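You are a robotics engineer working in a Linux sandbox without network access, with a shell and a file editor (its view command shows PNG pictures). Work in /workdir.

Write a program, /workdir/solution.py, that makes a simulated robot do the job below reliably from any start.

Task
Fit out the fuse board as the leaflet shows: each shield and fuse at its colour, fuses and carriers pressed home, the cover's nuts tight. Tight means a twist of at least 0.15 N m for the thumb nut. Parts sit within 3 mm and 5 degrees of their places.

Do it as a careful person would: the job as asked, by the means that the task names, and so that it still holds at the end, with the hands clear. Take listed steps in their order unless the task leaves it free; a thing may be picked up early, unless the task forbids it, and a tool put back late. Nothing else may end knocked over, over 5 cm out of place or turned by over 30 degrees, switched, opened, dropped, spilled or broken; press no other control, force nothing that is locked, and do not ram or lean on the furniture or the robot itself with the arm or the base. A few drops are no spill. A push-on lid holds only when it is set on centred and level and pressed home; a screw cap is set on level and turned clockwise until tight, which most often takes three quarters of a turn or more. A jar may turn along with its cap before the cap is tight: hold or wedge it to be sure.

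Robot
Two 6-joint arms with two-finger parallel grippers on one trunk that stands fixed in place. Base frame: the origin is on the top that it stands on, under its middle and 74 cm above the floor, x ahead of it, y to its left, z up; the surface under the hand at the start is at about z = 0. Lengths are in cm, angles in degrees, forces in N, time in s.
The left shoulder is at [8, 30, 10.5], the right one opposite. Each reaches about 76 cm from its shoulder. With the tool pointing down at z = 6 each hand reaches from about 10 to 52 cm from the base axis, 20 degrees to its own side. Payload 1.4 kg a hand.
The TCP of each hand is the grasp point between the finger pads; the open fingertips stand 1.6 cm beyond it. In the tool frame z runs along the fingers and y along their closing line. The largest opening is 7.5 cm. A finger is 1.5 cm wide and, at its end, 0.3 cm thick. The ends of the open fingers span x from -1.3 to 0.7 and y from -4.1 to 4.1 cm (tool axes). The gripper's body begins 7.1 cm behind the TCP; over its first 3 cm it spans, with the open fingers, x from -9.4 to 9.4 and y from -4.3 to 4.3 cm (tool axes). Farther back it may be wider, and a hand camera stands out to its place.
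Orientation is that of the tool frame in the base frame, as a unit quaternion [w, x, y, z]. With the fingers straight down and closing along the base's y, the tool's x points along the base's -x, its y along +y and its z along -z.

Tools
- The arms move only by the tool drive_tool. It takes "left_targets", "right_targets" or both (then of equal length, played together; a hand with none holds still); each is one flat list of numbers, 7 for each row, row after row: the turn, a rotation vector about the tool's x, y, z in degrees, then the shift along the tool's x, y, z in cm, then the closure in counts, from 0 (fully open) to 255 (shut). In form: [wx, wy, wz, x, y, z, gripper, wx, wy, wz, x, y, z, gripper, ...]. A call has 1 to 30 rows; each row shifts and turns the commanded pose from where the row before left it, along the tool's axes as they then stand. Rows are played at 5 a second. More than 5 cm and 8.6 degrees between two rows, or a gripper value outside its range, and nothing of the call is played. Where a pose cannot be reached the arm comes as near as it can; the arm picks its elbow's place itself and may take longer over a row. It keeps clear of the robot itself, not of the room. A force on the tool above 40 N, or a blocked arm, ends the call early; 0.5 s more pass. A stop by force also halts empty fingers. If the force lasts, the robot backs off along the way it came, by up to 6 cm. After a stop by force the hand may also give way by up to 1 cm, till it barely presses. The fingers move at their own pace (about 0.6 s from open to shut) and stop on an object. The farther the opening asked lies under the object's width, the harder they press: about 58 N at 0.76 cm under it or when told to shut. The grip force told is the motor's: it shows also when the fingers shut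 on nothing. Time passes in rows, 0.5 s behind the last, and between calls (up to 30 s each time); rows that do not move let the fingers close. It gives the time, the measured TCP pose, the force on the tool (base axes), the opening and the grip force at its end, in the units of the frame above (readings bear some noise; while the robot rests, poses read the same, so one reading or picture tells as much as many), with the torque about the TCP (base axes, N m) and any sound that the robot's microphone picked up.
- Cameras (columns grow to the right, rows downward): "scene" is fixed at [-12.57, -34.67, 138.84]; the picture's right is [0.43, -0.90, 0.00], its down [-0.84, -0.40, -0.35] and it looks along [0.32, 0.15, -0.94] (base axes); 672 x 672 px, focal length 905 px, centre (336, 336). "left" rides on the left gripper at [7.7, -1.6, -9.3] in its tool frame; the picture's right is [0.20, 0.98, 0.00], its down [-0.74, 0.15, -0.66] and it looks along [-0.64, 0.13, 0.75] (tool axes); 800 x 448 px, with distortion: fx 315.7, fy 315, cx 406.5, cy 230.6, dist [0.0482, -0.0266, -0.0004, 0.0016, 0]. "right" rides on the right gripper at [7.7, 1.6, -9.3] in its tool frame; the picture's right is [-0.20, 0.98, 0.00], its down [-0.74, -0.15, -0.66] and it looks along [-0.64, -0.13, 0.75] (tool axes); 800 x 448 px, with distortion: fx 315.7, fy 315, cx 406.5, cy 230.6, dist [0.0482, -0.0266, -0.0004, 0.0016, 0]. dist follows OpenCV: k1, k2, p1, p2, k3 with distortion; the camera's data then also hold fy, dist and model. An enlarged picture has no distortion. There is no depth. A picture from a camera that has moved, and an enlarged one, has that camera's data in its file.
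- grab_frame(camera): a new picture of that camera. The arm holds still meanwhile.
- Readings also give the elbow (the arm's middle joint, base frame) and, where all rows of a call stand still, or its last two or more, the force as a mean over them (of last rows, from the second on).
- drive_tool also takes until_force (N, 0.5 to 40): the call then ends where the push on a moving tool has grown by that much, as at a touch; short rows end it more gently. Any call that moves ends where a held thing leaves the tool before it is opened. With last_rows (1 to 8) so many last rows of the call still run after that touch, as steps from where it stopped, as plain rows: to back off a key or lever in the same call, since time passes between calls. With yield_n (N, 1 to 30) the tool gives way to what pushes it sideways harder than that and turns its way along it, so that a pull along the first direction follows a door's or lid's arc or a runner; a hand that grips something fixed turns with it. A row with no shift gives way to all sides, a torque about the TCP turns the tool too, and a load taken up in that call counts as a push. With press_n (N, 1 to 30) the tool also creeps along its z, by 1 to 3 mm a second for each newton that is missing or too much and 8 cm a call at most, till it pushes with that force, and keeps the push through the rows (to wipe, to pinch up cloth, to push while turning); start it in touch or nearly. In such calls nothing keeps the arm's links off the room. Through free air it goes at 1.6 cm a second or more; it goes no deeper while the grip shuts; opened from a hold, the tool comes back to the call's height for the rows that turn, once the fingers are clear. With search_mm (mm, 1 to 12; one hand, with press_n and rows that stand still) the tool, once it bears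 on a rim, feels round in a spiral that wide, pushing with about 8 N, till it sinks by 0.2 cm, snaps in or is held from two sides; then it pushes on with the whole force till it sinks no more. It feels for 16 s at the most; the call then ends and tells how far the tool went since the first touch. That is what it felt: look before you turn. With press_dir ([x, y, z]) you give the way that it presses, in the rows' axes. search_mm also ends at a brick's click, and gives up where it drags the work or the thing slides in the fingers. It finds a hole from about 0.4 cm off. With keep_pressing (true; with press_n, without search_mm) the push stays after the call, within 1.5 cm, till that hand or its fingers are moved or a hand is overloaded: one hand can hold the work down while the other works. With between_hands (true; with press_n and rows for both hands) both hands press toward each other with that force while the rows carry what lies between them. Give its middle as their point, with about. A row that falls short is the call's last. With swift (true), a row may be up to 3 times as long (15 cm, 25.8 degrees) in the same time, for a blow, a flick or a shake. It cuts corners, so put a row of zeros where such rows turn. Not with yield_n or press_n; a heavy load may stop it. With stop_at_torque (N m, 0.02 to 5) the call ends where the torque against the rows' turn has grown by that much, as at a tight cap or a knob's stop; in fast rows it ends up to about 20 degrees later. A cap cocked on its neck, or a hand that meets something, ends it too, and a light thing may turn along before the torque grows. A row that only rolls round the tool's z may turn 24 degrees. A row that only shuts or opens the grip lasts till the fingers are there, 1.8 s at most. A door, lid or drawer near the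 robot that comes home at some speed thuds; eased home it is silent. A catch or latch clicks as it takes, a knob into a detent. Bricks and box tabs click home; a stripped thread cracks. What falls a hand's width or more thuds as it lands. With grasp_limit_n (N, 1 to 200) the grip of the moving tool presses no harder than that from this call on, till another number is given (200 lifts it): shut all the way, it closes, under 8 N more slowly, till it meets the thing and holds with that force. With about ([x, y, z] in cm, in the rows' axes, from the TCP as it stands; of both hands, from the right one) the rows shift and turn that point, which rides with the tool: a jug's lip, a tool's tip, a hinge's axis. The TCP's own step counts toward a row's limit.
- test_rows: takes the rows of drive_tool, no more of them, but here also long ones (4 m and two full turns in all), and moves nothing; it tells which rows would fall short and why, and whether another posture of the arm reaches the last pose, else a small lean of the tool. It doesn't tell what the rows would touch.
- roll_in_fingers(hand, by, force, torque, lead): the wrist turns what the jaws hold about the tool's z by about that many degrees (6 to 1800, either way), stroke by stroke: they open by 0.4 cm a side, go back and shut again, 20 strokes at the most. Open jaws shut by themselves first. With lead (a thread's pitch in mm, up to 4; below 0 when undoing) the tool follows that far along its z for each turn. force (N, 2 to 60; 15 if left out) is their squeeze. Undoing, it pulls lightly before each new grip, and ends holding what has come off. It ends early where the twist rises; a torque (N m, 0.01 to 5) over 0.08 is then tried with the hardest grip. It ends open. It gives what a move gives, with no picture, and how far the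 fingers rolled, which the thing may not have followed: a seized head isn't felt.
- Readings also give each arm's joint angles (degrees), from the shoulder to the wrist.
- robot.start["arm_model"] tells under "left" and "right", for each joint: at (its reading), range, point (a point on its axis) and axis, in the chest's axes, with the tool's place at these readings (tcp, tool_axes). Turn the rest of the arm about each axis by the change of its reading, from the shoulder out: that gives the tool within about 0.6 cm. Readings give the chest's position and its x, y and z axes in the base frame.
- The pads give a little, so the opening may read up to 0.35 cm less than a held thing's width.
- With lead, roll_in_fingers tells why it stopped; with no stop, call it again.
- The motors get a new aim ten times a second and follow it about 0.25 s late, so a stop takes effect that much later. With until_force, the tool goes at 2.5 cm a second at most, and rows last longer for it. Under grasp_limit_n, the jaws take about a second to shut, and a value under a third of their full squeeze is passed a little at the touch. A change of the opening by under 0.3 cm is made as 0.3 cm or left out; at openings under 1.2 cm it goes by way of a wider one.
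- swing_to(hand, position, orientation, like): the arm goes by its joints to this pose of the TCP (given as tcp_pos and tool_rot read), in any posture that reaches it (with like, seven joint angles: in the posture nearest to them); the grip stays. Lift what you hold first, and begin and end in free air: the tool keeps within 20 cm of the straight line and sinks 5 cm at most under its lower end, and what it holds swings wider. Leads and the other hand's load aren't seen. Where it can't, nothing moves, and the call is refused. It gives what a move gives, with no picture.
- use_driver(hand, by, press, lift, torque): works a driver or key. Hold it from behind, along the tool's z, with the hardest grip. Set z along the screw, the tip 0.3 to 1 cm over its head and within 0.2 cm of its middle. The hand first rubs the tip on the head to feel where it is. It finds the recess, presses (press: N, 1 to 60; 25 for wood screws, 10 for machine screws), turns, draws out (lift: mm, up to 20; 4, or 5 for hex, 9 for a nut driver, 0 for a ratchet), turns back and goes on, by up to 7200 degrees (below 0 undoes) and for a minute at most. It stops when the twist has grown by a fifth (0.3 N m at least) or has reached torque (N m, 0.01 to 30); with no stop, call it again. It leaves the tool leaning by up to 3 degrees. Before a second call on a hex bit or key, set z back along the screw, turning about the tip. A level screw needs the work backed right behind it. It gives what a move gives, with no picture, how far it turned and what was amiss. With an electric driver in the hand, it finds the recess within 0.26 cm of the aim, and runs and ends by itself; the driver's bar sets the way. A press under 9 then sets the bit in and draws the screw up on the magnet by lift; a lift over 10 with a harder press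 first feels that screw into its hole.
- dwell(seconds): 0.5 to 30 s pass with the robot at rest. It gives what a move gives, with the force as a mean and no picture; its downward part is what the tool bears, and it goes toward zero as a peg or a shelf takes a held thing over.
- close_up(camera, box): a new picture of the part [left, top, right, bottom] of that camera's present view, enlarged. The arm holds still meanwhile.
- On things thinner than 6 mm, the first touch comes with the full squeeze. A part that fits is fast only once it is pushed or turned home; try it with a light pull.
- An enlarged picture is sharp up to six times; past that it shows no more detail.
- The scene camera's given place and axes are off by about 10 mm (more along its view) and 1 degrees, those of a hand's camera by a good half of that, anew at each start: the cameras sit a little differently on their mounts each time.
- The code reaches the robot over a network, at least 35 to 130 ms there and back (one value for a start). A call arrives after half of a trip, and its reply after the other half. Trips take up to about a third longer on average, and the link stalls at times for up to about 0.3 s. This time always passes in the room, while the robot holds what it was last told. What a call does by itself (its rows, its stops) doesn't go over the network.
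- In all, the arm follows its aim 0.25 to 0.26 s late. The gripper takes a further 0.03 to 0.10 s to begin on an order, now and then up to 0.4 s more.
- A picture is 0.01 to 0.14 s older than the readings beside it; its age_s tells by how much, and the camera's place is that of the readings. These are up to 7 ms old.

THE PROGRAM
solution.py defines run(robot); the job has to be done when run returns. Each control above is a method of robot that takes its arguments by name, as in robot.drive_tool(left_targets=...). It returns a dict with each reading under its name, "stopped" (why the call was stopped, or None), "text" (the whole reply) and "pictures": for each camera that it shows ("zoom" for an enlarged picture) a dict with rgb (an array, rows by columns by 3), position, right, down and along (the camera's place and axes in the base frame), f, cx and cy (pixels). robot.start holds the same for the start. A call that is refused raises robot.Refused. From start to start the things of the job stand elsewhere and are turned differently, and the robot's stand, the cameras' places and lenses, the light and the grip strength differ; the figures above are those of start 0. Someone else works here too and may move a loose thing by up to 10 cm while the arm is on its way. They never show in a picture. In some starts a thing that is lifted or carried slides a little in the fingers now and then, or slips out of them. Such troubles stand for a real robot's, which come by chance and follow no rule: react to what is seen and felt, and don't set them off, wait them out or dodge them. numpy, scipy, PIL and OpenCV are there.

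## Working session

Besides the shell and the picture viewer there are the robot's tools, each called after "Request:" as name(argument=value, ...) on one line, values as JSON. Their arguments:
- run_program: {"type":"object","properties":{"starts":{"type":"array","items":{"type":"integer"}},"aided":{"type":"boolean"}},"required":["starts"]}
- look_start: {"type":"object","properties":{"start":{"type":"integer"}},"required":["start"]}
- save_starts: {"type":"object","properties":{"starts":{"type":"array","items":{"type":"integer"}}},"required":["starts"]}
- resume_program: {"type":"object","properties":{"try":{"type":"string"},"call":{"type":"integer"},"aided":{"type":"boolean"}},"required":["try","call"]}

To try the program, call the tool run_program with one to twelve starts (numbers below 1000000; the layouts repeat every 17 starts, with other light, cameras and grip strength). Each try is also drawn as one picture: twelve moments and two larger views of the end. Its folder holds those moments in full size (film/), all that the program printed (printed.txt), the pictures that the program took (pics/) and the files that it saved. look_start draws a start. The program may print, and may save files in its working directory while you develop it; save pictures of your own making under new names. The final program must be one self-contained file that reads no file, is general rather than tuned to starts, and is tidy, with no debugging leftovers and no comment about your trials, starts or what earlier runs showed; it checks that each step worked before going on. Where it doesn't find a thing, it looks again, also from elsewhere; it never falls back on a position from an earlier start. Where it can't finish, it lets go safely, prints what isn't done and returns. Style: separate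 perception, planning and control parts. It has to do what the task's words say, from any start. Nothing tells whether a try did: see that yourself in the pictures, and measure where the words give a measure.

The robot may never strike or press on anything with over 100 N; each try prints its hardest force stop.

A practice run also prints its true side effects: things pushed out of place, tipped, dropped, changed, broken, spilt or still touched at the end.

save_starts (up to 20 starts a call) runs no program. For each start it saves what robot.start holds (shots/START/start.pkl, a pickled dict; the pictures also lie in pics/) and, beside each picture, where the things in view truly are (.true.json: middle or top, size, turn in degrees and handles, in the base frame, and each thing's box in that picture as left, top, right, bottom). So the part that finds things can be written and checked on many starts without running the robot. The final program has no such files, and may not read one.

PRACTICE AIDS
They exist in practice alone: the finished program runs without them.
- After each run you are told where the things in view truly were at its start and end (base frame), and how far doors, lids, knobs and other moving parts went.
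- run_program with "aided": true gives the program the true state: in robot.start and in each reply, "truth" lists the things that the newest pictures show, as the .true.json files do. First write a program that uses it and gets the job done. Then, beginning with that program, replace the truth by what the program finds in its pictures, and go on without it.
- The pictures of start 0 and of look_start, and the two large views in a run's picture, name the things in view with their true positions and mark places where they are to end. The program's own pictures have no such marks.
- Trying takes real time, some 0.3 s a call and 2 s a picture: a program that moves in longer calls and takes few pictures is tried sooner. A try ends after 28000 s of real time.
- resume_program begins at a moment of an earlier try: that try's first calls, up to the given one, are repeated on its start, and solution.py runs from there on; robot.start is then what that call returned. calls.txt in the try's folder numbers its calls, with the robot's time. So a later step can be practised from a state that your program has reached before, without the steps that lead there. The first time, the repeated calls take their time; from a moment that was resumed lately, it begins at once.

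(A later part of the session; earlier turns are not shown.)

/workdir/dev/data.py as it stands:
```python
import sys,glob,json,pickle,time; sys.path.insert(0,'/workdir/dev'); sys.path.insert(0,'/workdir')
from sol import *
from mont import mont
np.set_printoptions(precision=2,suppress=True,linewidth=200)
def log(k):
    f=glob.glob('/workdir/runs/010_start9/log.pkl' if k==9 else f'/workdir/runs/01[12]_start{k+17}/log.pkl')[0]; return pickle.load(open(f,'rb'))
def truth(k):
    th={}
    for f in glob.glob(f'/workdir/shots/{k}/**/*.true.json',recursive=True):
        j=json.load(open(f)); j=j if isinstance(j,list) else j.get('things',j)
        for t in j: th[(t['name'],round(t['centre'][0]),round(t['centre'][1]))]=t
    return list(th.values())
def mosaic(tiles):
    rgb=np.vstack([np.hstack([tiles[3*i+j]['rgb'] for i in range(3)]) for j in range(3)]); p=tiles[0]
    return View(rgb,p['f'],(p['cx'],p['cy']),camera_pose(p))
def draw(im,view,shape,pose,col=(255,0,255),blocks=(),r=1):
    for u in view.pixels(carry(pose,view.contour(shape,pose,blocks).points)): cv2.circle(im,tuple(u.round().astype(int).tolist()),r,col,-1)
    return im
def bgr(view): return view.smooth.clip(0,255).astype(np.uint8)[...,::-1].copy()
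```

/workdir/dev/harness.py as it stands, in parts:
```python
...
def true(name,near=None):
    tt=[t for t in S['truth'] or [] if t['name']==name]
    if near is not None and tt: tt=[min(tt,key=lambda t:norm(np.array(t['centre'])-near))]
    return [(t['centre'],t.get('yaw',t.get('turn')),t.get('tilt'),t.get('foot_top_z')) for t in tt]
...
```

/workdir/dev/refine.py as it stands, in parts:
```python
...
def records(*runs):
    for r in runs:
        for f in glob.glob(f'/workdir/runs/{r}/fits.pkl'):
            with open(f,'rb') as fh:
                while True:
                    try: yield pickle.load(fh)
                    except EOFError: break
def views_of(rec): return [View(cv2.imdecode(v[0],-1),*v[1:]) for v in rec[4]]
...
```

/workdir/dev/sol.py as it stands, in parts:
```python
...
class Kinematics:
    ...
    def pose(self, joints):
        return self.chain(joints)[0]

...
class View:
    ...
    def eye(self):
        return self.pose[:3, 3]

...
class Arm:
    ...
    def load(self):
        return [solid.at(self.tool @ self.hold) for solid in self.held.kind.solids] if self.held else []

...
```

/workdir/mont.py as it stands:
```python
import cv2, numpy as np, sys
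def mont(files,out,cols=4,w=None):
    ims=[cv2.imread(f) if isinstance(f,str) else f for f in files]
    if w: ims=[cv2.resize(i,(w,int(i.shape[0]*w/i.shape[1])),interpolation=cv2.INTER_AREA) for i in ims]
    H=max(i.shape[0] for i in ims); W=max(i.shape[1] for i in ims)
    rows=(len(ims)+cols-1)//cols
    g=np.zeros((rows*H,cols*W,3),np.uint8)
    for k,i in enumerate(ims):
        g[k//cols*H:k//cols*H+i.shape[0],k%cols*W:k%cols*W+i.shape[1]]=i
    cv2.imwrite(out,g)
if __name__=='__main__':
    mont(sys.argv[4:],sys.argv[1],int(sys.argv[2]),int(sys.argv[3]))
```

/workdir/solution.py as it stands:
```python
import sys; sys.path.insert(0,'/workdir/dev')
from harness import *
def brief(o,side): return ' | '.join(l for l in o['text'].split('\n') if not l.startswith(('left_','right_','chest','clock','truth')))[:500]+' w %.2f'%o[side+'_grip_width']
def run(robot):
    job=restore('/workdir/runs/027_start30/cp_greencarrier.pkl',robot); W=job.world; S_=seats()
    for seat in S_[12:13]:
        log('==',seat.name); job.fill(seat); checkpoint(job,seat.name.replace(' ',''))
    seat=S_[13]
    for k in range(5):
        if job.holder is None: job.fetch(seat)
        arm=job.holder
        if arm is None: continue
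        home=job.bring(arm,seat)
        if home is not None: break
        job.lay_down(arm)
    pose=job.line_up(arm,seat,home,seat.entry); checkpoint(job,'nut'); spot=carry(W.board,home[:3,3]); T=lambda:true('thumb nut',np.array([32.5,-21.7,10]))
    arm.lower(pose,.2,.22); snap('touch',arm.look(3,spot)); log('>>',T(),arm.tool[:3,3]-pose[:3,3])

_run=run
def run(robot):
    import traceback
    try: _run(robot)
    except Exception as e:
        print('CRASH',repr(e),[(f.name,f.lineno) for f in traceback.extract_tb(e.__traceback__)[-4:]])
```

```bash
cd /workdir && cat src/50_* src/60_*
```

```text
# ======================================================================================
# Control
# ======================================================================================

class Arm:
    """Moves one arm in true coordinates, making up for its joints' errors, friction and softness."""

    def __init__(self, robot, side, calibration):
        self.robot, self.side, self.calibration = robot, side, calibration
        self.kin = Kinematics(robot.start, side)
        self.lag = {way: np.array([0.2, 0.45, 0.5, 0.45, 0.25, 0.35]) for way in (-1, 1)}
        self.heading = np.zeros(6)
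        self.closure, self.held, self.hold = 0, None, None
        self.read(robot.start)
        self.nominal_mount = inverse(self.kin.pose(self.joints)) @ camera_pose(robot.start["pictures"][side])
        self.mount, self.body = self.nominal_mount, body_points(self.nominal_mount[:3, 3])
        self.aim, self.push, self.in_step = self.joints, np.zeros(6), False

    def read(self, reply):
        """Takes the joint angles from a reply, sharpened by the pose that it tells."""
        joints = np.array(reply[self.side + "_joint angles"])[JOINTS]
        pose, jacobian = self.kin.jacobian(joints)
        told = Rotation.from_quat(np.roll(reply[self.side + "_tool_rot"], -1)).as_matrix()
        error = np.r_[reply[self.side + "_tcp_pos"] - pose[:3, 3], turn_of(told @ pose[:3, :3].T)]
        weighted = jacobian.T / np.repeat([0.008, 0.04], 3) ** 2
        self.joints = joints + np.linalg.solve(weighted @ jacobian + np.eye(6) / 0.03 ** 2, weighted @ error)
        self.opening = reply[self.side + "_grip_width"]
        self.force = np.array(reply.get(self.side + "_mean force", reply[self.side + "_ft_force"]))

    def bend(self, joints, heading):
        return self.calibration.bend(self.side, self.kin, joints, heading)

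    @property
    def posture(self):
        return self.joints + self.bend(self.joints, self.heading)

    @property
    def tool(self):
        return self.kin.pose(self.posture)

    def rows(self, aims, pace, angle=7.5):
        """drive_tool's rows through some joint aims, at most pace cm and angle degrees apart."""
        rows = []
        for first, second in zip([self.aim + self.push] + aims, aims):
            for count in itertools.count(1 + int(np.abs(second - first).max() / angle)):
                poses = [self.kin.pose(joints) for joints in np.linspace(first, second, count + 1)]
                steps = [step_between(*pair) for pair in zip(poses, poses[1:])]
                if all(norm(step[:3]) <= pace and norm(step[3:]) <= angle for step in steps):
                    break
            rows += [[*step[3:].tolist(), *step[:3].tolist(), self.closure] for step in steps]
        return rows

    def targets(self, rows):
        return {self.side + "_targets": [value for row in rows for value in row]}

    def may_go(self, path):
        """Whether the robot's guard against meeting itself would let the arm come down through some postures."""
        aims = [tucked(self.aim), tucked(path[0])] + [posture - self.bend(posture, np.zeros(6)) for posture in path]
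        try:
            return "fall short" not in self.robot.test_rows(**self.targets(self.rows(aims, 25, 50)))["text"]
        except self.robot.Refused:
            return False

    def drive(self, aims, pace=3.5, rest=1, **options):
        """Plays joint aims and then rests for some rows."""
        rows = self.rows(aims, pace) + [[0] * 6 + [self.closure]] * rest
        for first in range(0, len(rows), 30):
            reply = self.robot.drive_tool(**self.targets(rows[first:first + 30]), **options)
            self.read(reply)
            if reply["stopped"] or "out of reach" in reply["text"]:
                self.aim, self.push, self.in_step = self.joints, np.zeros(6), False
                raise Setback("the %s arm stopped: %s" % (self.side, reply["stopped"] or "out of reach"))

    def get_in_step(self):
        """Gives the arm an absolute aim where it stands, so that its aim is known again."""
        pose = self.kin.pose(self.joints)
        orientation = np.roll(Rotation.from_matrix(pose[:3, :3]).as_quat(), 1)
        try:
            reply = self.robot.swing_to(hand=self.side, position=pose[:3, 3].tolist(), orientation=orientation.tolist(),
                                        like=np.insert(self.joints, 2, 0).tolist())
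        except self.robot.Refused:
            return
        self.aim, self.push, self.in_step = self.joints, np.zeros(6), not reply["stopped"]
        self.read(reply)

    def follow(self, path, pace=3.5, rest=1, **options):
        """Goes through true postures. Each joint that has to move is led by as much as it trails."""
        aims, aim, last, heading = [], self.aim, self.posture, self.heading
        for posture in path:
            moving = np.abs(posture - last) > 0.035
            heading = np.where(moving, np.sign(posture - last), heading)
            lead = np.where(heading > 0, self.lag[1], -self.lag[-1])
            aim = np.where(moving, posture - self.bend(posture, heading) + lead, aim)
            aim = np.clip(aim, self.kin.limits[:, 0] + 0.3, self.kin.limits[:, 1] - 0.3)
            last = np.where(moving, posture, last)
            aims.append(aim)
        self.heading = heading
        self.drive(aims, pace, rest, **options)
        self.aim, self.push = aim, np.zeros(6)

    def line(self, pose, spacing):
        start, posture, path = self.tool, self.posture, []
        step = step_between(start, pose)
        count = max(1, math.ceil(max(norm(step[:3]) / spacing, norm(step[3:]) / 6)))
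        for share in np.arange(1, count + 1) / count:
            posture = self.kin.solve(stepped(start, step * share), posture)
            if posture is None:
                raise Setback("the %s arm can't reach along a line" % self.side)
            path.append(posture)
        return path

    def glide(self, pose, pace=1.0, rest=1):
        """Goes straight to a pose, pace cm in a row."""
        self.follow(self.line(pose, pace), max(3 * pace, 1.5), rest)

    def learn_lag(self, before):
        """Notes how far the joints that were last led in free air came to rest behind their aims."""
        for joint in np.flatnonzero(np.abs(self.aim - before) > 1e-6):
            way = int(self.heading[joint])
            trail = np.clip(way * (self.aim[joint] - self.joints[joint]), 0, 1.3)
            self.lag[way][joint] += 0.7 * (trail - self.lag[way][joint])

    def settle(self, pose, tolerance=0.05, tries=3):
        """Creeps onto a nearby pose in free air."""
        for _ in range(tries):
            miss = step_between(self.tool, pose)
            if norm(miss[:3]) < tolerance and norm(miss[3:]) < 15 * tolerance:
                return
            before = self.aim
            self.glide(pose)
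            self.learn_lag(before)

    def lower(self, pose, stride=0.4, give=0.3):
        """Sinks straight to a pose, unless something holds the tool up. Tells how far above the pose it stays."""
        height = self.tool[2, 3] - pose[2, 3]
        for level in np.linspace(height, 0, 2 + int(abs(height) / stride))[1:]:
            self.glide(raised(pose, level), 0.4)
            if self.tool[2, 3] - pose[2, 3] - level > give:
                break
        return self.tool[2, 3] - pose[2, 3]

    def press(self, force, steps=3, rest=2):
        """Leans on what the tool touches with a force (base axes), by bending the joints' springs."""
        jacobian = self.kin.jacobian(self.joints)[1][:3]
        push = np.degrees(jacobian.T @ force / 100) / STIFFNESS
        self.drive([self.aim + self.push + (push - self.push) * (k + 1) / steps for k in range(steps)], 3.5, rest)
        self.push = push

    def open_to(self, width):
        self.closure = float(np.clip(255 * (1 - width / WIDEST), 0, 255))
        self.drive([], rest=2)

    def shut(self, squeeze):
        self.closure = 255
        self.drive([], rest=3, grasp_limit_n=squeeze)

    def blocks(self):
        tool = self.tool
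        return [solid.at(tool) for solid in hand_solids(round(self.opening, 2))]

    def load(self):
        return [solid.at(self.tool @ self.hold) for solid in self.held.kind.solids] if self.held else []

    def points(self):
        """Points on the hand and on what it holds, in the tool frame."""
        load = [carry(self.hold, skin(self.held.kind))] if self.held else []
        return np.vstack([self.body, finger_points(round(self.opening, 1))] + load)

    def look(self, zoom=1.0, at=None):
        """A view from the hand's camera, enlarged round a point."""
        lens = self.robot.start["pictures"][self.side]
        size, centre = np.array(lens["rgb"].shape[1::-1]), np.array([lens["cx"], lens["cy"]])
        if at is not None:
            ray = carry(inverse(self.tool @ self.mount), at)
            centre = centre + lens["f"] * ray[:2] / max(ray[2], 1)
        half = size / 2 / zoom
        centre = np.clip(centre, half, size - half)
        picture = self.robot.close_up(camera=self.side, box=np.r_[centre - half, centre + half].tolist())["pictures"]["zoom"]
        view = View(picture["rgb"], picture["f"], (picture["cx"], picture["cy"]), camera_pose(picture))
        self.update(view)
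        return view

    def update(self, *views):
        """Puts views that were taken at the present posture where the calibration now has them."""
        for view in views:
            view.pose, view.blocks = self.tool @ self.mount, self.blocks()

    def learn(self, views, seen, height=None):
        learnt = self.calibration.learn(self.side, self.kin, self.joints, self.heading, seen, height)
        self.update(*views)
        return learnt


# ======================================================================================
# The job
# ======================================================================================

SQUEEZE = 40
PUSH = 22
ATTEMPTS = 10
# Where to try next, along the board's axes, when a thing catches on its way down.
OFFSETS = (0.13, 0.1) * np.array([(0, 0), (1, 0), (-1, 0), (0, 1), (0, -1), (1, 1), (-1, -1), (1, -1), (-1, 1),
                                  (2, 0), (-2, 0), (0, 2), (0, -2), (2, 1), (-2, -1), (2, -1), (-2, 1), (3, 0), (-3, 0)])


class Job:
    """Goes through the leaflet's steps, checks each one, and tries again where one goes wrong."""

    def __init__(self, robot):
        self.robot, calibration = robot, Calibration()
        self.arms = [Arm(robot, side, calibration) for side in ("left", "right")]
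        self.world = World(calibration)
        self.scout = Scout(robot, self.world, self.arms)
        self.planner = Planner(self.world, self.arms)

    @property
    def holder(self):
        return next((arm for arm in self.arms if arm.held), None)

    def go(self, arm, goal):
        if np.abs(arm.posture - goal).max() > 1.5:
            for posture in self.planner.route(arm, goal):
                arm.follow([posture], 2.5 if arm.held else 3.5)

    def travel(self, arm, goal):
        """Parks the other arm, then takes this one to a posture."""
        if goal is None:
            raise Setback("the %s arm doesn't reach that far" % arm.side)
        for other in self.arms:
            if other is not arm and np.abs(other.posture - PARKED).max() > 10:
                self.go(other, PARKED)
        self.go(arm, goal)

    # Finding things

    def survey(self):
        for arm in self.arms:
            arm.get_in_step()
            arm.follow([swung(0), PARKED], rest=2)
            self.scout.fingers(arm)
        views = [self.scout.overview()]
        for arm in self.arms:
            arm.follow([swung(35)])
        views.append(self.scout.overview())
        found = max((found for view in views for found in detect(Plan(view, 3.5), BOARD, [])), key=lambda each: each.score)
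        self.world.calibration.set_board(found.pose)
        for arm in self.arms:
            arm.follow([PARKED])
            arm.open_to(WIDEST)
        for arm in sorted(self.arms, key=lambda each: norm(found.pose[:3, 3] - each.kin.foot)):
            towards = self.world.board[:3, 3] - arm.kin.foot
            for aside, yaw, doubt in ((0, 0, 4), (-20, 40, 1.5), (20, -40, 1.5)):
                arm.follow([lookout(arm, bearing(towards) + aside, np.clip(norm(towards) - 8, 18, 25), yaw)], rest=2)
                self.scout.board(arm, doubt=doubt)
            arm.follow([PARKED])
        self.scout.align(views, found.pose)
        self.world.leaflet = max((find_leaflet(view, self.world.board) for view in views), key=lambda each: each.score).pose
        for view in views:
            self.world.observe(view)

    def searches(self, near):
        """Looks for loose things from one place after another, beginning round a place where one was."""
        for arm in self.arms:
            if near is not None and norm(arm.tool[:3, 3] - near) < 25:
                self.scout.everything(arm)
                yield
        for angle in (-80, 35):
            for arm in self.arms:
                self.go(arm, swung(angle))
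            self.world.observe(self.scout.overview())
            yield
        for arm in sorted(self.arms, key=lambda each: -each.kin.foot[1] if near is None else norm(each.kin.foot - near)):
            for azimuth, radius, yaw in ((65, 19, -85), (5, 19, -85), (-50, 22, 0), (-65, 19, 85), (-5, 19, 85), (50, 22, 0), (0, 22, 0)):
                self.travel(arm, lookout(arm, azimuth, radius, yaw))
                self.scout.everything(arm)
                yield

    def find(self, kind):
        """The loose things of a kind; searches if none is known."""
        lost = self.world.loose(kind)
        searches = self.searches(lost[0].place if lost else None)
        while not any(thing.score > 0.2 for thing in self.world.loose(kind)):
            if next(searches, "done"):
                raise Setback("the %s can't be found" % kind.name)
        return [thing for thing in self.world.loose(kind) if thing.score > 0.2]

    # Taking things and laying them down

    def fetch(self, seat):
        """Takes a thing for a seat, or first the fuse that lies on it."""
        thing, move = self.planner.choose(self.find(seat.kind), seat)
        for lap in range(4):
            arm = move.arm
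            self.travel(arm, self.planner.backed_off(arm, taking_pose(thing.pose, move.grip), LOOK_HEIGHT))
            arm.open_to(move.opening)
            expected = thing.place
            self.scout.surroundings(arm, thing.place, thing.kind.half.max() + 6)
            if not self.scout.thing(arm, thing, 1.5):
                thing.score = 0
                raise Setback("the %s isn't where it was" % thing.kind.name)
            burden = self.world.burden(thing)
            if burden:
                thing, move = self.planner.choose([burden], None)
            elif lap < 2 and not self.planner.still_good(thing, move):
                thing, move = self.planner.choose([thing], seat if thing.kind is seat.kind else None)
            elif norm(thing.place - expected) < 2.5:
                return self.take(thing, move)

    def take(self, thing, move):
        arm = move.arm
        for _ in range(4):
            ready = raised(taking_pose(thing.pose, move.grip), READY)
            if norm(step_between(arm.tool, ready)[:3]) < 0.25:
                break
            arm.glide(ready, 1.5)
            if not self.scout.thing(arm, thing, 0.8):
                thing.score = 0
                raise Setback("the %s has gone" % thing.kind.name)
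        pose = taking_pose(thing.pose, move.grip)
        arm.glide(pose, 0.7)
        arm.settle(pose, 0.07, 2)
        hold = inverse(arm.tool) @ stepped(thing.pose, (0, 0, 0, 0, 0, move.grip.skew))
        arm.shut(SQUEEZE)
        if not -0.4 < arm.opening - move.grip.width < 0.3 + 0.06 * abs(move.grip.skew):
            arm.open_to(move.opening)
            arm.glide(ready)
            raise Setback("the fingers didn't shut on the %s as they should" % thing.kind.name)
        arm.held, arm.hold, thing.held = thing, hold, True
        arm.glide(ready, 0.6)
        if not self.scout.held(arm, move.grip.skew):
            raise Setback("the %s doesn't show in the hand" % thing.kind.name)

    def let_go(self, arm, play, lift):
        thing, pose = arm.held, arm.tool @ arm.hold
        arm.open_to(arm.opening + play)
        thing.take(Fit(pose, None, 0.9))
        arm.held, thing.held = None, False
        arm.glide(raised(arm.tool, lift), 0.7)
        return thing

    def lay_down(self, arm):
        """Lays the held thing on a bare place from which it can be taken to its seat."""
        thing = arm.held
        seat = next(seat for seat in seats() if seat.kind is thing.kind and seat.name not in self.world.filled)
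        for _ in range(3):
            cost, pose = self.planner.setting_down(arm, thing, inverse(arm.hold), arm.opening, seat)
            if pose is None:
                raise Setback("there is no place to lay the %s" % thing.kind.name)
            self.travel(arm, self.planner.backed_off(arm, pose @ levelled(thing.kind, inverse(arm.hold)), LOOK_HEIGHT))
            self.scout.surroundings(arm, pose[:3, 3], thing.kind.half.max() + 5)
            if clearance(carry(pose, skin(thing.kind)), self.planner.soft_bodies()) > 0.5:
                break
        self.scout.held(arm)
        pose = pose @ levelled(thing.kind, inverse(arm.hold))
        pose = raised(pose, -carry(pose, arm.points())[:, 2].min())
        arm.glide(raised(pose, 1.2), 1.2)
        arm.lower(raised(pose, -0.8))
        self.let_go(arm, 1.0, READY)

    # Fitting things

    def bring(self, arm, seat):
        """Carries the held thing over its seat. Gives its pose on the board, or None if the grip doesn't suit."""
        grip = inverse(arm.hold)
        cost, home = self.planner.seating(arm, seat, grip, arm.opening, self.planner.hard_bodies())
        if cost == NEVER:
            return None
        self.travel(arm, arm.kin.solve(raised(home @ levelled(seat.kind, grip), seat.entry + 0.6)))
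        return inverse(self.world.board) @ home

    def line_up(self, arm, seat, home, height):
        """Brings the held thing to a height right over its home, by eye. Gives the tool's pose for home."""
        for _ in range(4):
            board = self.scout.board(arm, home[:3, 3])
            if not self.scout.held(arm):
                raise Setback("the %s has left the hand" % seat.kind.name)
            pose = board @ home @ levelled(seat.kind, inverse(arm.hold))
            miss = step_between(arm.tool, raised(pose, height))
            arm.settle(raised(pose, height))
            if norm(miss[:3]) < 0.25 and norm(miss[3:]) < 1.5:
                break
        return pose

    def feel_in(self, arm, seat, home, enough, push=0):
        """Lowers the held thing to within enough of its home, trying a little to each side where it catches.

        A push fit gets its push once the thing is that far down.
        """
        for offsets in np.split(OFFSETS, [1, 5, 9, 13]):
            pose, height = self.line_up(arm, seat, home, seat.entry), seat.entry
            for offset in offsets:
                aim = shifted(pose, self.world.board[:3, :2] @ offset)
                arm.settle(raised(aim, height), 0.04)
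                stays = arm.lower(raised(aim, -0.1)) - 0.1
                if push and stays < enough:
                    arm.press(-Z * push)
                    arm.press(-Z * 3)
                    stays = arm.tool[2, 3] - aim[2, 3]
                if stays < (0.3 if push else enough):
                    return
                height = stays + 0.45
                arm.glide(raised(arm.tool, 0.45), 0.4)
            arm.glide(raised(arm.tool, seat.entry - height))
        raise Setback("the %s won't go on" % seat.kind.name)

    def confirm(self, arm, thing, seat, home):
        """Looks whether a thing is home; if it isn't, it counts as a loose thing again."""
        off = self.scout.seated(arm, thing, home)
        if off is None or norm(off[:3]) > 0.28 or norm(off[3:]) > 4.5:
            raise Setback("the %s isn't home" % seat.name)
        thing.home, self.world.filled[seat.name] = home, thing

    def put_shield(self, arm, seat, home):
        self.feel_in(arm, seat, home, 0.35)
        self.confirm(arm, self.let_go(arm, 1.0, 3.8), seat, home)

    def put_fuse(self, arm, seat, home):
        """The clips leave no room for the fingers: the fuse is laid on them and pushed in with the fingertips."""
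        rest = mouth(seat.kind)
        pose = self.line_up(arm, seat, home, seat.entry)
        early = arm.lower(raised(pose, rest - 1.0), 0.15, 0.22) - 1.0
        self.scout.deepen(arm, np.clip(early, -0.7, 0.5))
        arm.glide(raised(arm.tool, 0.6))
        pose = self.line_up(arm, seat, home, rest + 0.6)
        if arm.lower(raised(pose, rest + 0.05), 0.2, 0.22) > 0.2:
            arm.glide(raised(arm.tool, 0.1))
        middle = (pose @ arm.hold)[:3, 3]
        thing = self.let_go(arm, 0.9, 1.0 + seat.kind.height)
        off = self.scout.seated(arm, thing, home)
        if off is None or abs(off[1]) > 0.13 or abs(off[2] - rest) > 0.3 or norm(off[3:]) > 4.5:
            raise Setback("the %s doesn't lie square on its clips" % seat.name)
        tips = frame(middle - pose[:3, 2] * (seat.kind.height + FINGERTIP), pose[:3, :3])
        arm.open_to(0)
        arm.settle(raised(tips, rest + 0.7))
        arm.lower(tips, 0.25)
        arm.press(-Z * PUSH)
        arm.press(-Z * 0)
        arm.glide(raised(arm.tool, 1.8))
        arm.open_to(5)
        self.confirm(arm, thing, seat, home)

    def put_carrier(self, arm, seat, home):
        self.feel_in(arm, seat, home, 1.0, PUSH)
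        self.confirm(arm, self.let_go(arm, 1.4, 2.6), seat, home)

    def put_cover(self, arm, seat, home):
        self.feel_in(arm, seat, home, 0.35)
        self.confirm(arm, self.let_go(arm, 1.4, 2.6), seat, home)

    def recover(self):
        """Gets the arms back under control, and notes a thing that has left the hand."""
        for arm in self.arms:
            if not arm.in_step:
                arm.get_in_step()
            if arm.held and not self.scout.held(arm):
                self.let_go(arm, 1.0, 0).score = 0

    def fill(self, seat):
        """Goes on till a seat has its thing."""
        for _ in range(ATTEMPTS):
            try:
                if self.holder is None:
                    self.fetch(seat)
                arm = self.holder
                if arm is not None:
                    home = self.bring(arm, seat) if arm.held.kind is seat.kind else None
                    if home is not None:
                        return getattr(self, "put_" + seat.kind.family)(arm, seat, home)
                    self.lay_down(arm)
            except Setback as setback:
                print("Trying again:", setback)
                self.recover()
        raise Setback("the %s couldn't be fitted" % seat.name)
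```

```bash
cd /workdir && cat dev/harness.py dev/e_8.py build.py
```

```text
import sol, os, pickle, time, sys
from sol import *
np.set_printoptions(precision=2,suppress=True,linewidth=220)
S=dict(n=0,calls=0,truth=None,robot=None,last=None,pics=True)
LOG=open('log.txt','a')
def log(*a): print('[%d]'%S['calls'],*a,file=LOG,flush=True)
class Spy:
    def __init__(s,r): s.r=r; s.start=r.start; s.Refused=r.Refused
    def __getattr__(s,n):
        f=getattr(s.r,n)
        def g(**k):
            o=f(**k); S['calls']+=1; S['last']=o
            if o.get('truth') is not None: S['truth']=o['truth']
            if o.get('sound') or o.get('stopped'): log('   ..',n,'sound:',o.get('sound'),'stopped:',o.get('stopped'),o.get('left_ft_force'),o.get('right_ft_force'))
            elif any(w in o['text'] for w in('click','thud','crack','sound')): log('   ..',n,[l for l in o['text'].split('\n') if any(w in l for w in('click','thud','crack','sound'))])
            return o
        return g
FITS=[]
_fit=sol.fit
def fit_(views,shape,*a,**k):
    f=_fit(views,shape,*a,**k); FITS.append((views,shape,f,k.get('blocks',a[3] if len(a)>3 else ()),[v.pose for v in views])); return f
sol.fit=fit_
def snap(tag,view,items=()):
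    if not S['pics']: return
    os.makedirs('dbg',exist_ok=True); im=view.smooth.clip(0,255).astype(np.uint8)[...,::-1].copy()
    for shape,pose,blocks in items:
        for u in view.pixels(carry(pose,view.contour(shape,pose,blocks).points)): cv2.circle(im,tuple(u.round().astype(int).tolist()),1,(255,0,255),-1)
    cv2.putText(im,'%d %s'%(S['calls'],tag),(5,22),0,.7,(0,255,255),2); S['n']+=1
    cv2.imwrite('dbg/%04d_%02d_%s.jpg'%(S['calls'],S['n']%100,tag.split()[0]),im,[1,85])
def wrap_scout(name):
    f=getattr(Scout,name)
    def g(self,arm,*a,**k):
        FITS.clear()
        try: return f(self,arm,*a,**k)
        finally:
            if FITS:
                views,shape,b,blocks,poses=max([x for x in FITS if name=='board' or x[1] is not BOARD.shape] or FITS,key=lambda x:x[2].score)
                for v,p in zip(views,poses):
                    keep=v.pose; v.pose=p; snap('%s %.2f'%(name,b.score),v,[(shape,b.pose,blocks)]); v.pose=keep
                extra=''
                with open('fits.pkl','ab') as fh: pickle.dump((name,S['calls'],arm.side,next((k.name for k in LOOSE+[BOARD] if k.shape is shape),None),[(cv2.imencode('.png',v.raw)[1],v.focal,v.centre+.5,p,v.blocks) for v,p in zip(views,poses)],b,blocks,arm.tool,arm.opening),fh)
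                if name=='board': extra='off %s'%step_between(self.world.board,views[0].pose@inverse(poses[0])@b.pose)+' B %s'%self.world.calibration.state[36:]
                if name=='held': extra='grip %s w %.2f'%(np.r_[inverse(arm.hold)[:3,3],turn_of(DOWN.T@inverse(arm.hold)[:3,:3])],arm.opening)
                log('  ',name,arm.side[0],'%.2f'%b.score,b.pose[:3,3],'slope %.1f'%slope(b.pose),'yaw %.1f'%bearing(b.pose[:3,0]),extra)
    setattr(Scout,name,g)
for n in('board','thing','held','seated'): wrap_scout(n)
def true(name,near=None):
    tt=[t for t in S['truth'] or [] if t['name']==name]
    if near is not None and tt: tt=[min(tt,key=lambda t:norm(np.array(t['centre'])-near))]
    return [(t['centre'],t.get('yaw',t.get('turn')),t.get('tilt'),t.get('foot_top_z')) for t in tt]
NAME=lambda k:{'shield':k.colour+' fuse shield','fuse':k.colour+' cartridge fuse','carrier':'fuse carrier','cover':'fuse cover','nut':'thumb nut','rest':'fuse rest'}[k.family]
def checkpoint(job,tag):
    keep=job.robot
    for o in (job,job.scout,*job.arms): o.robot=None
    pickle.dump((job,S['calls'],keep.start,[LOOSE.index(t.kind) for t in job.world.things]),open('cp_%s.pkl'%tag,'wb'))
    for o in (job,job.scout,*job.arms): o.robot=keep
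    log('checkpoint',tag)
def restore(path,robot):
    job,S['calls'],start,kinds=pickle.load(open(path,'rb')); r=Spy(robot); r.start=start
    for o in (job,job.scout,*job.arms): o.robot=r
    for t,k in zip(job.world.things,kinds): t.kind=LOOSE[k]
    return job

sol.print=lambda *a: log('!!',*a)
_obs=World.observe
def obs(self,view,*a,**k):
    before={t:(t.place.copy(),t.score) for t in self.things}; t0=time.time(); _obs(self,view,*a,**k)
    ch=['%s %s %.2f'%(t.kind.name,t.place.round(1).tolist(),t.score) for t in self.loose() if t not in before or norm(before[t][0]-t.place)>1 or abs(before[t][1]-t.score)>.3]
    snap('observe',view,[(t.kind.shape,t.pose,()) for t in self.known()]); log('   observe %.1fs'%(time.time()-t0),'; '.join(ch))
World.observe=obs
_choose=Planner.choose
def choose(self,*a):
    t,m=_choose(self,*a); log('   choose',t.kind.name,t.place,m.arm.side,'cost %.1f'%m.cost,'open %.1f'%m.opening,'skew',m.grip.skew,'lean %.0f'%(180-slope(t.pose@m.grip.pose)),'direct' if m.goal is not None else 'relay'); return t,m
Planner.choose=choose

_vi=View.__init__
def vi(self,rgb,*a,**k): _vi(self,rgb,*a,**k); self.raw=rgb
View.__init__=vi

def wrap_arm(name):
    f=getattr(Arm,name)
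    def g(self,*a,**k):
        o=f(self,*a,**k); log('   %s'%name,'' if o is None else '%.2f'%o,'z %.2f'%self.tool[2,3],'F',self.force); return o
    setattr(Arm,name,g)
for n in('lower','press'): wrap_arm(n)
_seated=Scout.seated
def seated(self,arm,thing,home):
    o=_seated(self,arm,thing,home); log('>> seated',thing.kind.name,o,true(NAME(thing.kind),carry(self.world.board,home[:3,3]))); return o
Scout.seated=seated
from harness import *
def brief(o,side): return ' | '.join(l for l in o['text'].split('\n') if not l.startswith(('left_','right_','chest','clock','truth')))[:500]+' w %.2f'%o[side+'_grip_width']
def run(robot):
    job=restore('/workdir/runs/027_start30/cp_greencarrier.pkl',robot); W=job.world; S_=seats()
    for seat in S_[12:13]:
        log('==',seat.name); job.fill(seat); checkpoint(job,seat.name.replace(' ',''))
    seat=S_[13]
    for k in range(5):
        if job.holder is None: job.fetch(seat)
        arm=job.holder
        if arm is None: continue
        home=job.bring(arm,seat)
        if home is not None: break
        job.lay_down(arm)
    pose=job.line_up(arm,seat,home,seat.entry); checkpoint(job,'nut'); spot=carry(W.board,home[:3,3]); T=lambda:true('thumb nut',np.array([32.5,-21.7,10]))
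    arm.lower(pose,.2,.22); snap('touch',arm.look(3,spot)); log('>>',T(),arm.tool[:3,3]-pose[:3,3])
import glob,sys
parts=sorted(glob.glob('/workdir/src/*.py'))
text='\n'.join(open(p).read().rstrip('\n')+'\n' for p in parts)
open('/workdir/dev/sol.py','w').write(text)
if len(sys.argv)>1:
    if sys.argv[1]=='final': open('/workdir/solution.py','w').write(text)
    else: open('/workdir/solution.py','w').write("import sys; sys.path.insert(0,'/workdir/dev')\n"+open(f'/workdir/dev/{sys.argv[1]}.py').read()+'''
_run=run
def run(robot):
    import traceback
    try: _run(robot)
    except Exception as e:
        print('CRASH',repr(e),[(f.name,f.lineno) for f in traceback.extract_tb(e.__traceback__)[-4:]])
''')
```

```bash
cd /workdir && tail -40 runs/028_start30/log.txt | cut -c1-220; ls runs/028_start30/dbg | tail -20
```

```text
[887] == cover
[887]    choose cover [ 35.18 -61.82   2.6 ] right cost 0.7 open 6.5 skew 0 lean 10 direct
[890]    observe 1.0s 
[891]    thing r 0.94 [ 35.23 -62.05   2.47] slope 0.7 yaw 90.2 
[893]    thing r 0.91 [ 35.27 -62.04   2.54] slope 0.5 yaw 90.3 
[899]    held r 0.96 [ 35.07 -62.02   4.68] slope 0.2 yaw 90.1 grip [-0.01  0.07  2.82  8.   -7.8  89.59] w 4.96
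[904]    board r 0.90 [ 32.47 -29.12   0.01] slope 0.8 yaw -89.4 off [-0.01 -0.06  0.02 -0.66  0.25 -0.16] B [ 32.57 -29.14 -89.14]
[905]    held r 0.92 [ 32.49 -29.06  13.76] slope 0.4 yaw 90.9 grip [ 0.    0.07  2.82  8.04 -7.71 89.64] w 4.96
[910]    board r 0.87 [ 32.52 -29.17  -0.02] slope 0.8 yaw -89.2 off [ 0.01 -0.03 -0.01 -0.67  0.26 -0.06] B [ 32.57 -29.14 -89.14]
[911]    held r 0.85 [ 32.63 -29.07  13.45] slope 0.6 yaw 90.7 grip [-0.    0.07  2.82  8.03 -7.75 89.62] w 4.96
[929]    lower 0.33 z 11.09 F [-0.8  0.7  4.2]
[933]    board r 0.60 [ 32.59 -29.11   0.04] slope 0.3 yaw -89.0 off [-0.02  0.01  0.03 -0.01  0.25  0.08] B [ 32.57 -29.14 -89.13]
[934]    seated r 0.54 [ 32.58 -29.13   8.1 ] slope 1.0 yaw 90.7 
[934] >> seated cover [ 0.03  0.    0.02 -1.03  0.07 -0.28] [([32.4, -30.0, 8.3], -90.0, 0, [5.7, 10.9])]
[934] checkpoint cover
[935]    choose nut [17.56 12.68  1.81] right cost 0.3 open 3.7 skew 0 lean 0 direct
[939]    observe 0.0s 
[940]    thing r 0.84 [18.61 13.59  2.38] slope 1.5 yaw -0.3 
[943]    thing r 0.93 [18.61 13.59  2.09] slope 0.0 yaw -0.5 
[945]    thing r 0.91 [18.63 13.61  2.08] slope 1.7 yaw -0.4 
[947]    thing r 0.94 [18.6  13.62  2.09] slope 1.6 yaw -0.2 
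[949]    thing r 0.94 [18.6  13.64  2.11] slope 1.8 yaw -0.1 
0890_01_observe.jpg
0891_02_thing.jpg
0893_03_thing.jpg
0899_04_held.jpg
0904_05_board.jpg
0904_06_board.jpg
0905_07_held.jpg
0910_08_board.jpg
0910_09_board.jpg
0911_10_held.jpg
0933_11_board.jpg
0933_12_board.jpg
0934_13_seated.jpg
0939_14_observe.jpg
0940_15_thing.jpg
0943_16_thing.jpg
0945_17_thing.jpg
0947_18_thing.jpg
0949_19_thing.jpg
```

```bash
cd /workdir && python3 mont.py v/a.jpg 2 800 runs/028_start30/dbg/0939_14_observe.jpg runs/028_start30/dbg/0940_15_thing.jpg runs/028_start30/dbg/0943_16_thing.jpg runs/028_start30/dbg/0949_19_thing.jpg; cat runs/028_start30/printed.txt | tail -5; ls shots | head -30
```

```text
CRASH Setback("the fingers didn't shut on the nut as they should") [('run', 22), ('run', 10), ('fetch', 1850), ('take', 1870)]
0
1
10
11
12
13
14
15
16
2
3
4
5
6
7
8
9
```

View /workdir/v/a.jpg

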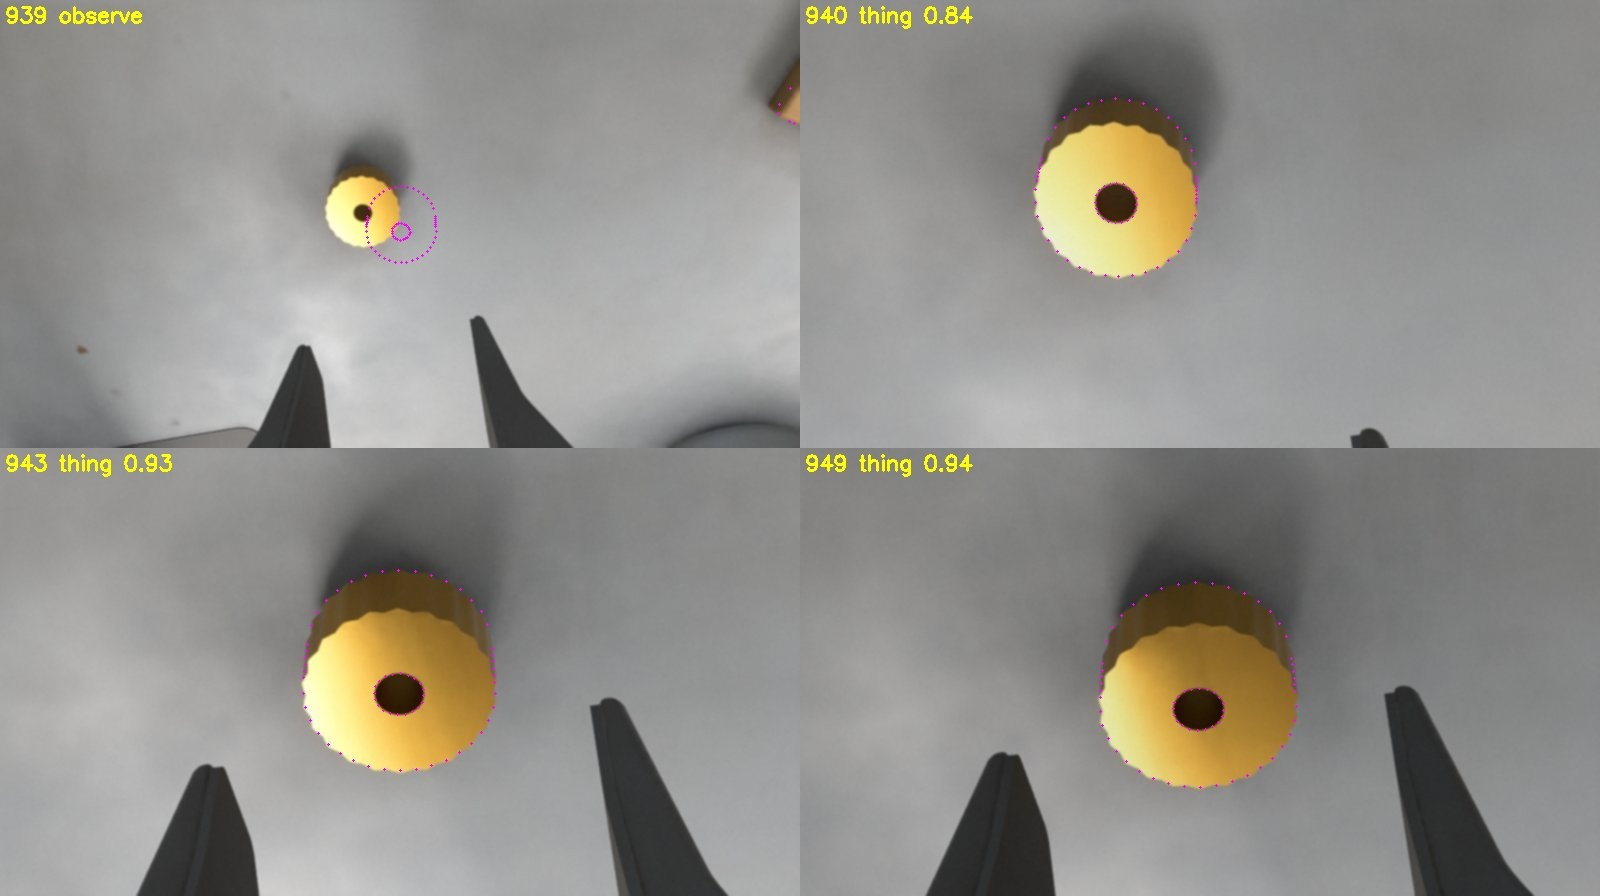

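```bash
cd /workdir && python3 - <<'E'
import json,glob
for s in (0,3,7,13):
    f=glob.glob(f'shots/{s}/pics/*scene*.true.json')[0]
    d=json.load(open(f))
    d=d if isinstance(d,list) else d.get('things',d)
    for t in d:
        if 'nut' in t['name']: print(s,t)
E
cat dev/refine.py dev/r_cover.py | head -90
```

```text
0 {'name': 'thumb nut', 'centre': [18.5, 25.1, 0.7], 'size': [2.1, 2.1, 1.4], 'yaw': 136.0, 'tilt': 0, 'foot_top_z': [0.0, 1.4], 'box': [74, 323, 89, 338]}
0 {'name': 'thumb nut', 'centre': [11.6, 23.8, 0.7], 'size': [2.1, 2.1, 1.4], 'yaw': -113.0, 'tilt': 0, 'foot_top_z': [0.0, 1.4], 'box': [59, 362, 74, 378]}
3 {'name': 'thumb nut', 'centre': [26.9, 15.0, 0.7], 'size': [2.1, 2.1, 1.4], 'yaw': -173.0, 'tilt': 0, 'foot_top_z': [0.0, 1.4], 'box': [145, 309, 158, 323]}
3 {'name': 'thumb nut', 'centre': [31.3, 11.9, 0.7], 'size': [2.1, 2.1, 1.4], 'yaw': -40.0, 'tilt': 0, 'foot_top_z': [0.0, 1.4], 'box': [165, 287, 179, 301]}
7 {'name': 'thumb nut', 'centre': [24.5, -2.8, 0.7], 'size': [2.1, 2.1, 1.4], 'yaw': 148.0, 'tilt': 0, 'foot_top_z': [0.0, 1.4], 'box': [200, 290, 213, 304]}
7 {'name': 'thumb nut', 'centre': [27.6, 2.8, 0.7], 'size': [2.1, 2.1, 1.4], 'yaw': -81.0, 'tilt': 0, 'foot_top_z': [0.0, 1.4], 'box': [177, 267, 190, 280]}
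13 {'name': 'thumb nut', 'centre': [33.1, 22.3, 0.7], 'size': [2.1, 2.1, 1.4], 'yaw': 140.0, 'tilt': 0, 'foot_top_z': [0.0, 1.4], 'box': [132, 409, 145, 422]}
13 {'name': 'thumb nut', 'centre': [18.4, 13.0, 0.7], 'size': [2.1, 2.1, 1.4], 'yaw': 28.0, 'tilt': 0, 'foot_top_z': [0.0, 1.4], 'box': [205, 462, 218, 475]}
from data import *
import sol
def records(*runs):
    for r in runs:
        for f in glob.glob(f'/workdir/runs/{r}/fits.pkl'):
            with open(f,'rb') as fh:
                while True:
                    try: yield pickle.load(fh)
                    except EOFError: break
def views_of(rec): return [View(cv2.imdecode(v[0],-1),*v[1:]) for v in rec[4]]
def refine(make,params,free,data,reach=(.12,.08,.05,.04,.03,.03),spread=spread_of(1,1,1,10,10,10),show=True):
    """data: list of [views,pose,blocks]"""
    params=dict(params)
    for r in reach:
        shape=make(**params); alts=[make(**{**params,k:params[k]+.004}) for k in free]; H=np.eye(len(free))*25.; g=np.zeros(len(free)); sc=[]; rms=[]
        for d in data:
            views,pose,blocks=d[:3]; f=fit(views,shape,pose,spread,r,blocks); d[1]=pose=f.pose; sc.append(f.score); A=[];Bm=[];M=[];Wt=[]
            for v in views:
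                span=max(3,round(r*v.scale(pose[:3,3]))); e=find_edges(v,shape,pose,span,blocks)
                if e is None: continue
                idx=v.contour(shape,pose,blocks).index; m=misses(e,pose); cols=[]; base=v.pixels(carry(pose,e.points))
                for a in alts:
                    o=a.outline(carry(inverse(pose),v.eye)); P=np.full((len(a.points),3),np.nan); P[o.index]=o.points
                    cols.append(np.nan_to_num(dot(v.pixels(carry(pose,P[idx]))-base,e.normals)/.004))
                w=e.weights*e.found/(1+(m/max(1,span*.4))**2)**2; A.append(np.array(cols).T); Bm.append(v.rates(pose,e.points,e.normals)); M.append(m); Wt.append(w)
            A,Bm,m,w=np.vstack(A),np.vstack(Bm),np.hstack(M),np.hstack(Wt); rms.append(np.sqrt((w*m*m).sum()/w.sum()))
            N=np.linalg.inv(Bm.T@(Bm*w[:,None])+np.linalg.inv(spread)); C=A.T@(Bm*w[:,None])
            H+=A.T@(A*w[:,None])-C@N@C.T; g+=A.T@(w*m)-C@N@(Bm.T@(w*m))
        for k,dv in zip(free,np.linalg.solve(H,g)): params[k]+=dv
    if show: print({k:round(float(params[k]),3) for k in free},'score %.2f rms %.2f'%(np.mean(sc),np.mean(rms)))
    return params
def crop(view,shape,pose,size=330,blocks=()):
    u=view.pixels(carry(pose,shape.points)); c=(u.max(0)+u.min(0))/2; s=int((u.max(0)-u.min(0)).max()*.62)+8
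    im=cv2.resize(cv2.getRectSubPix(bgr(view),(2*s,2*s),tuple(map(float,c))),(size,size),interpolation=cv2.INTER_CUBIC)
    for p in (view.pixels(carry(pose,view.contour(shape,pose,blocks).points))-c+s)*size/2/s-.5: cv2.circle(im,tuple(p.round().astype(int).tolist()),1,(255,0,255),-1)
    return im
from refine import *
def cover(L=9.6,Wd=3.42,top=.75,th=.2,li=9.0,wi=2.87,hl=2.46,hw=.58,ht=2.6,hb=.8,bl=9.5,bw=3.35,b0=-2.6,b1=-2.2,hx=8.3,hr=.32,hz=.7):
    shape, step = Shape(), (-0.3, -0.68, -0.68)
    shape.box((-L,-Wd,top-th),(L,Wd,top),(30,12,0),step,0.03,False,False)
    shape.patch((-li,-wi),(li,wi),top,(30,10),step,-1)
    shape.box((-hl,-hw,hb),(hl,hw,ht),(14,4,4),step,0.15)
    for sign in (-1,1):
        for z,side,x,y in ((top-th,-Z,L,Wd),(b1,Z,bl,bw),(b0,-Z,bl,bw)):
            shape.edge((-x,sign*y,z),(x,sign*y,z),Y*sign,side,24,step,style=PAINT)
            shape.edge((sign*x,-y,z),(sign*x,y,z),X*sign,side,10,step,style=PAINT)
        shape.rim(np.array([sign*hx,0,hz]),Z,hr,12,TINTS['dark'],style=PAINT,weight=.5)
    return shape
if __name__=='__main__':
    import inspect
    P={k:v.default for k,v in inspect.signature(cover).parameters.items()}
    data=[[views_of(r),r[5].pose,r[6]] for r in records('027_start30') if r[3]=='cover' and r[5].score>.55]
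    print(len(data))
    P=refine(cover,P,['bl','bw','b0','b1','th'],data,(.25,.15,.1))
    P=refine(cover,P,['Wd','th','li','wi','hl','hw','ht','hb','bl','bw','b0','b1'],data,(.12,.1,.08,.08))
    P=refine(cover,P,['hx','hr','hz'],data,(.12,.1,.08,.08))
    for d in data[:6]: print(d[1][:3,3].round(2),round(slope(d[1]),1),end='; ')
    cv2.imwrite('/workdir/v/a.png',np.hstack([crop(d[0][0],cover(**P),d[1],900)[200:700] for d in (data[5],data[7])]))
    def carrier(a=1.36,b=2.3,c=1.59,r=.08):
        s=Shape(); s.box((-a,-b,-c),(a,b,c),(12,20,14),TINTS['cream'],r); return s
    print()
    for name in ('thing','held','seated'):
        data=[[views_of(r),r[5].pose,r[6]] for r in records('025_start30','027_start30') if r[3]=='carrier' and r[5].score>.6 and r[0]==name]
        print(name,len(data),end=' '); refine(carrier,dict(a=1.36,b=2.3,c=1.59,r=.08),['a','c','r'],data)
```

```bash
cd /workdir && cat dev/data.py | head -40; cd dev && python3 - <<'E'
from refine import *
for r in records('028_start30'):
    if r[3]=='nut':
        v=views_of(r)[0]; p=r[5].pose[:3,3]; 
        k=(v.eye[2]-.7)/(v.eye[2]-p[2])
        print(r[1],v.eye.round(2),p.round(2),'k %.3f'%k,(v.eye+(p-v.eye)*k).round(2), r[7][:3,3].round(2))
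E
```

```text
import sys,glob,json,pickle,time; sys.path.insert(0,'/workdir/dev'); sys.path.insert(0,'/workdir')
from sol import *
from mont import mont
np.set_printoptions(precision=2,suppress=True,linewidth=200)
def log(k):
    f=glob.glob('/workdir/runs/010_start9/log.pkl' if k==9 else f'/workdir/runs/01[12]_start{k+17}/log.pkl')[0]; return pickle.load(open(f,'rb'))
def truth(k):
    th={}
    for f in glob.glob(f'/workdir/shots/{k}/**/*.true.json',recursive=True):
        j=json.load(open(f)); j=j if isinstance(j,list) else j.get('things',j)
        for t in j: th[(t['name'],round(t['centre'][0]),round(t['centre'][1]))]=t
    return list(th.values())
def mosaic(tiles):
    rgb=np.vstack([np.hstack([tiles[3*i+j]['rgb'] for i in range(3)]) for j in range(3)]); p=tiles[0]
    return View(rgb,p['f'],(p['cx'],p['cy']),camera_pose(p))
def draw(im,view,shape,pose,col=(255,0,255),blocks=(),r=1):
    for u in view.pixels(carry(pose,view.contour(shape,pose,blocks).points)): cv2.circle(im,tuple(u.round().astype(int).tolist()),r,col,-1)
    return im
def bgr(view): return view.smooth.clip(0,255).astype(np.uint8)[...,::-1].copy()
940 [26.11 10.91 19.69] [18.61 13.59  2.38] k 1.097 [17.89 13.85  0.7 ] [17.45 12.82  9.94]
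943 [27.19 11.53 15.74] [18.61 13.59  2.09] k 1.102 [17.73 13.8   0.7 ] [18.52 13.41  5.99]
945 [27.25 11.54 15.59] [18.63 13.61  2.08] k 1.102 [17.75 13.82  0.7 ] [18.59 13.49  5.84]
947 [27.33 11.77 15.65] [18.6  13.62  2.09] k 1.103 [17.71 13.81  0.7 ] [18.71 13.75  5.87]
949 [27.23 11.62 15.24] [18.6  13.64  2.11] k 1.107 [17.68 13.86  0.7 ] [18.55 13.5   5.5 ]
```

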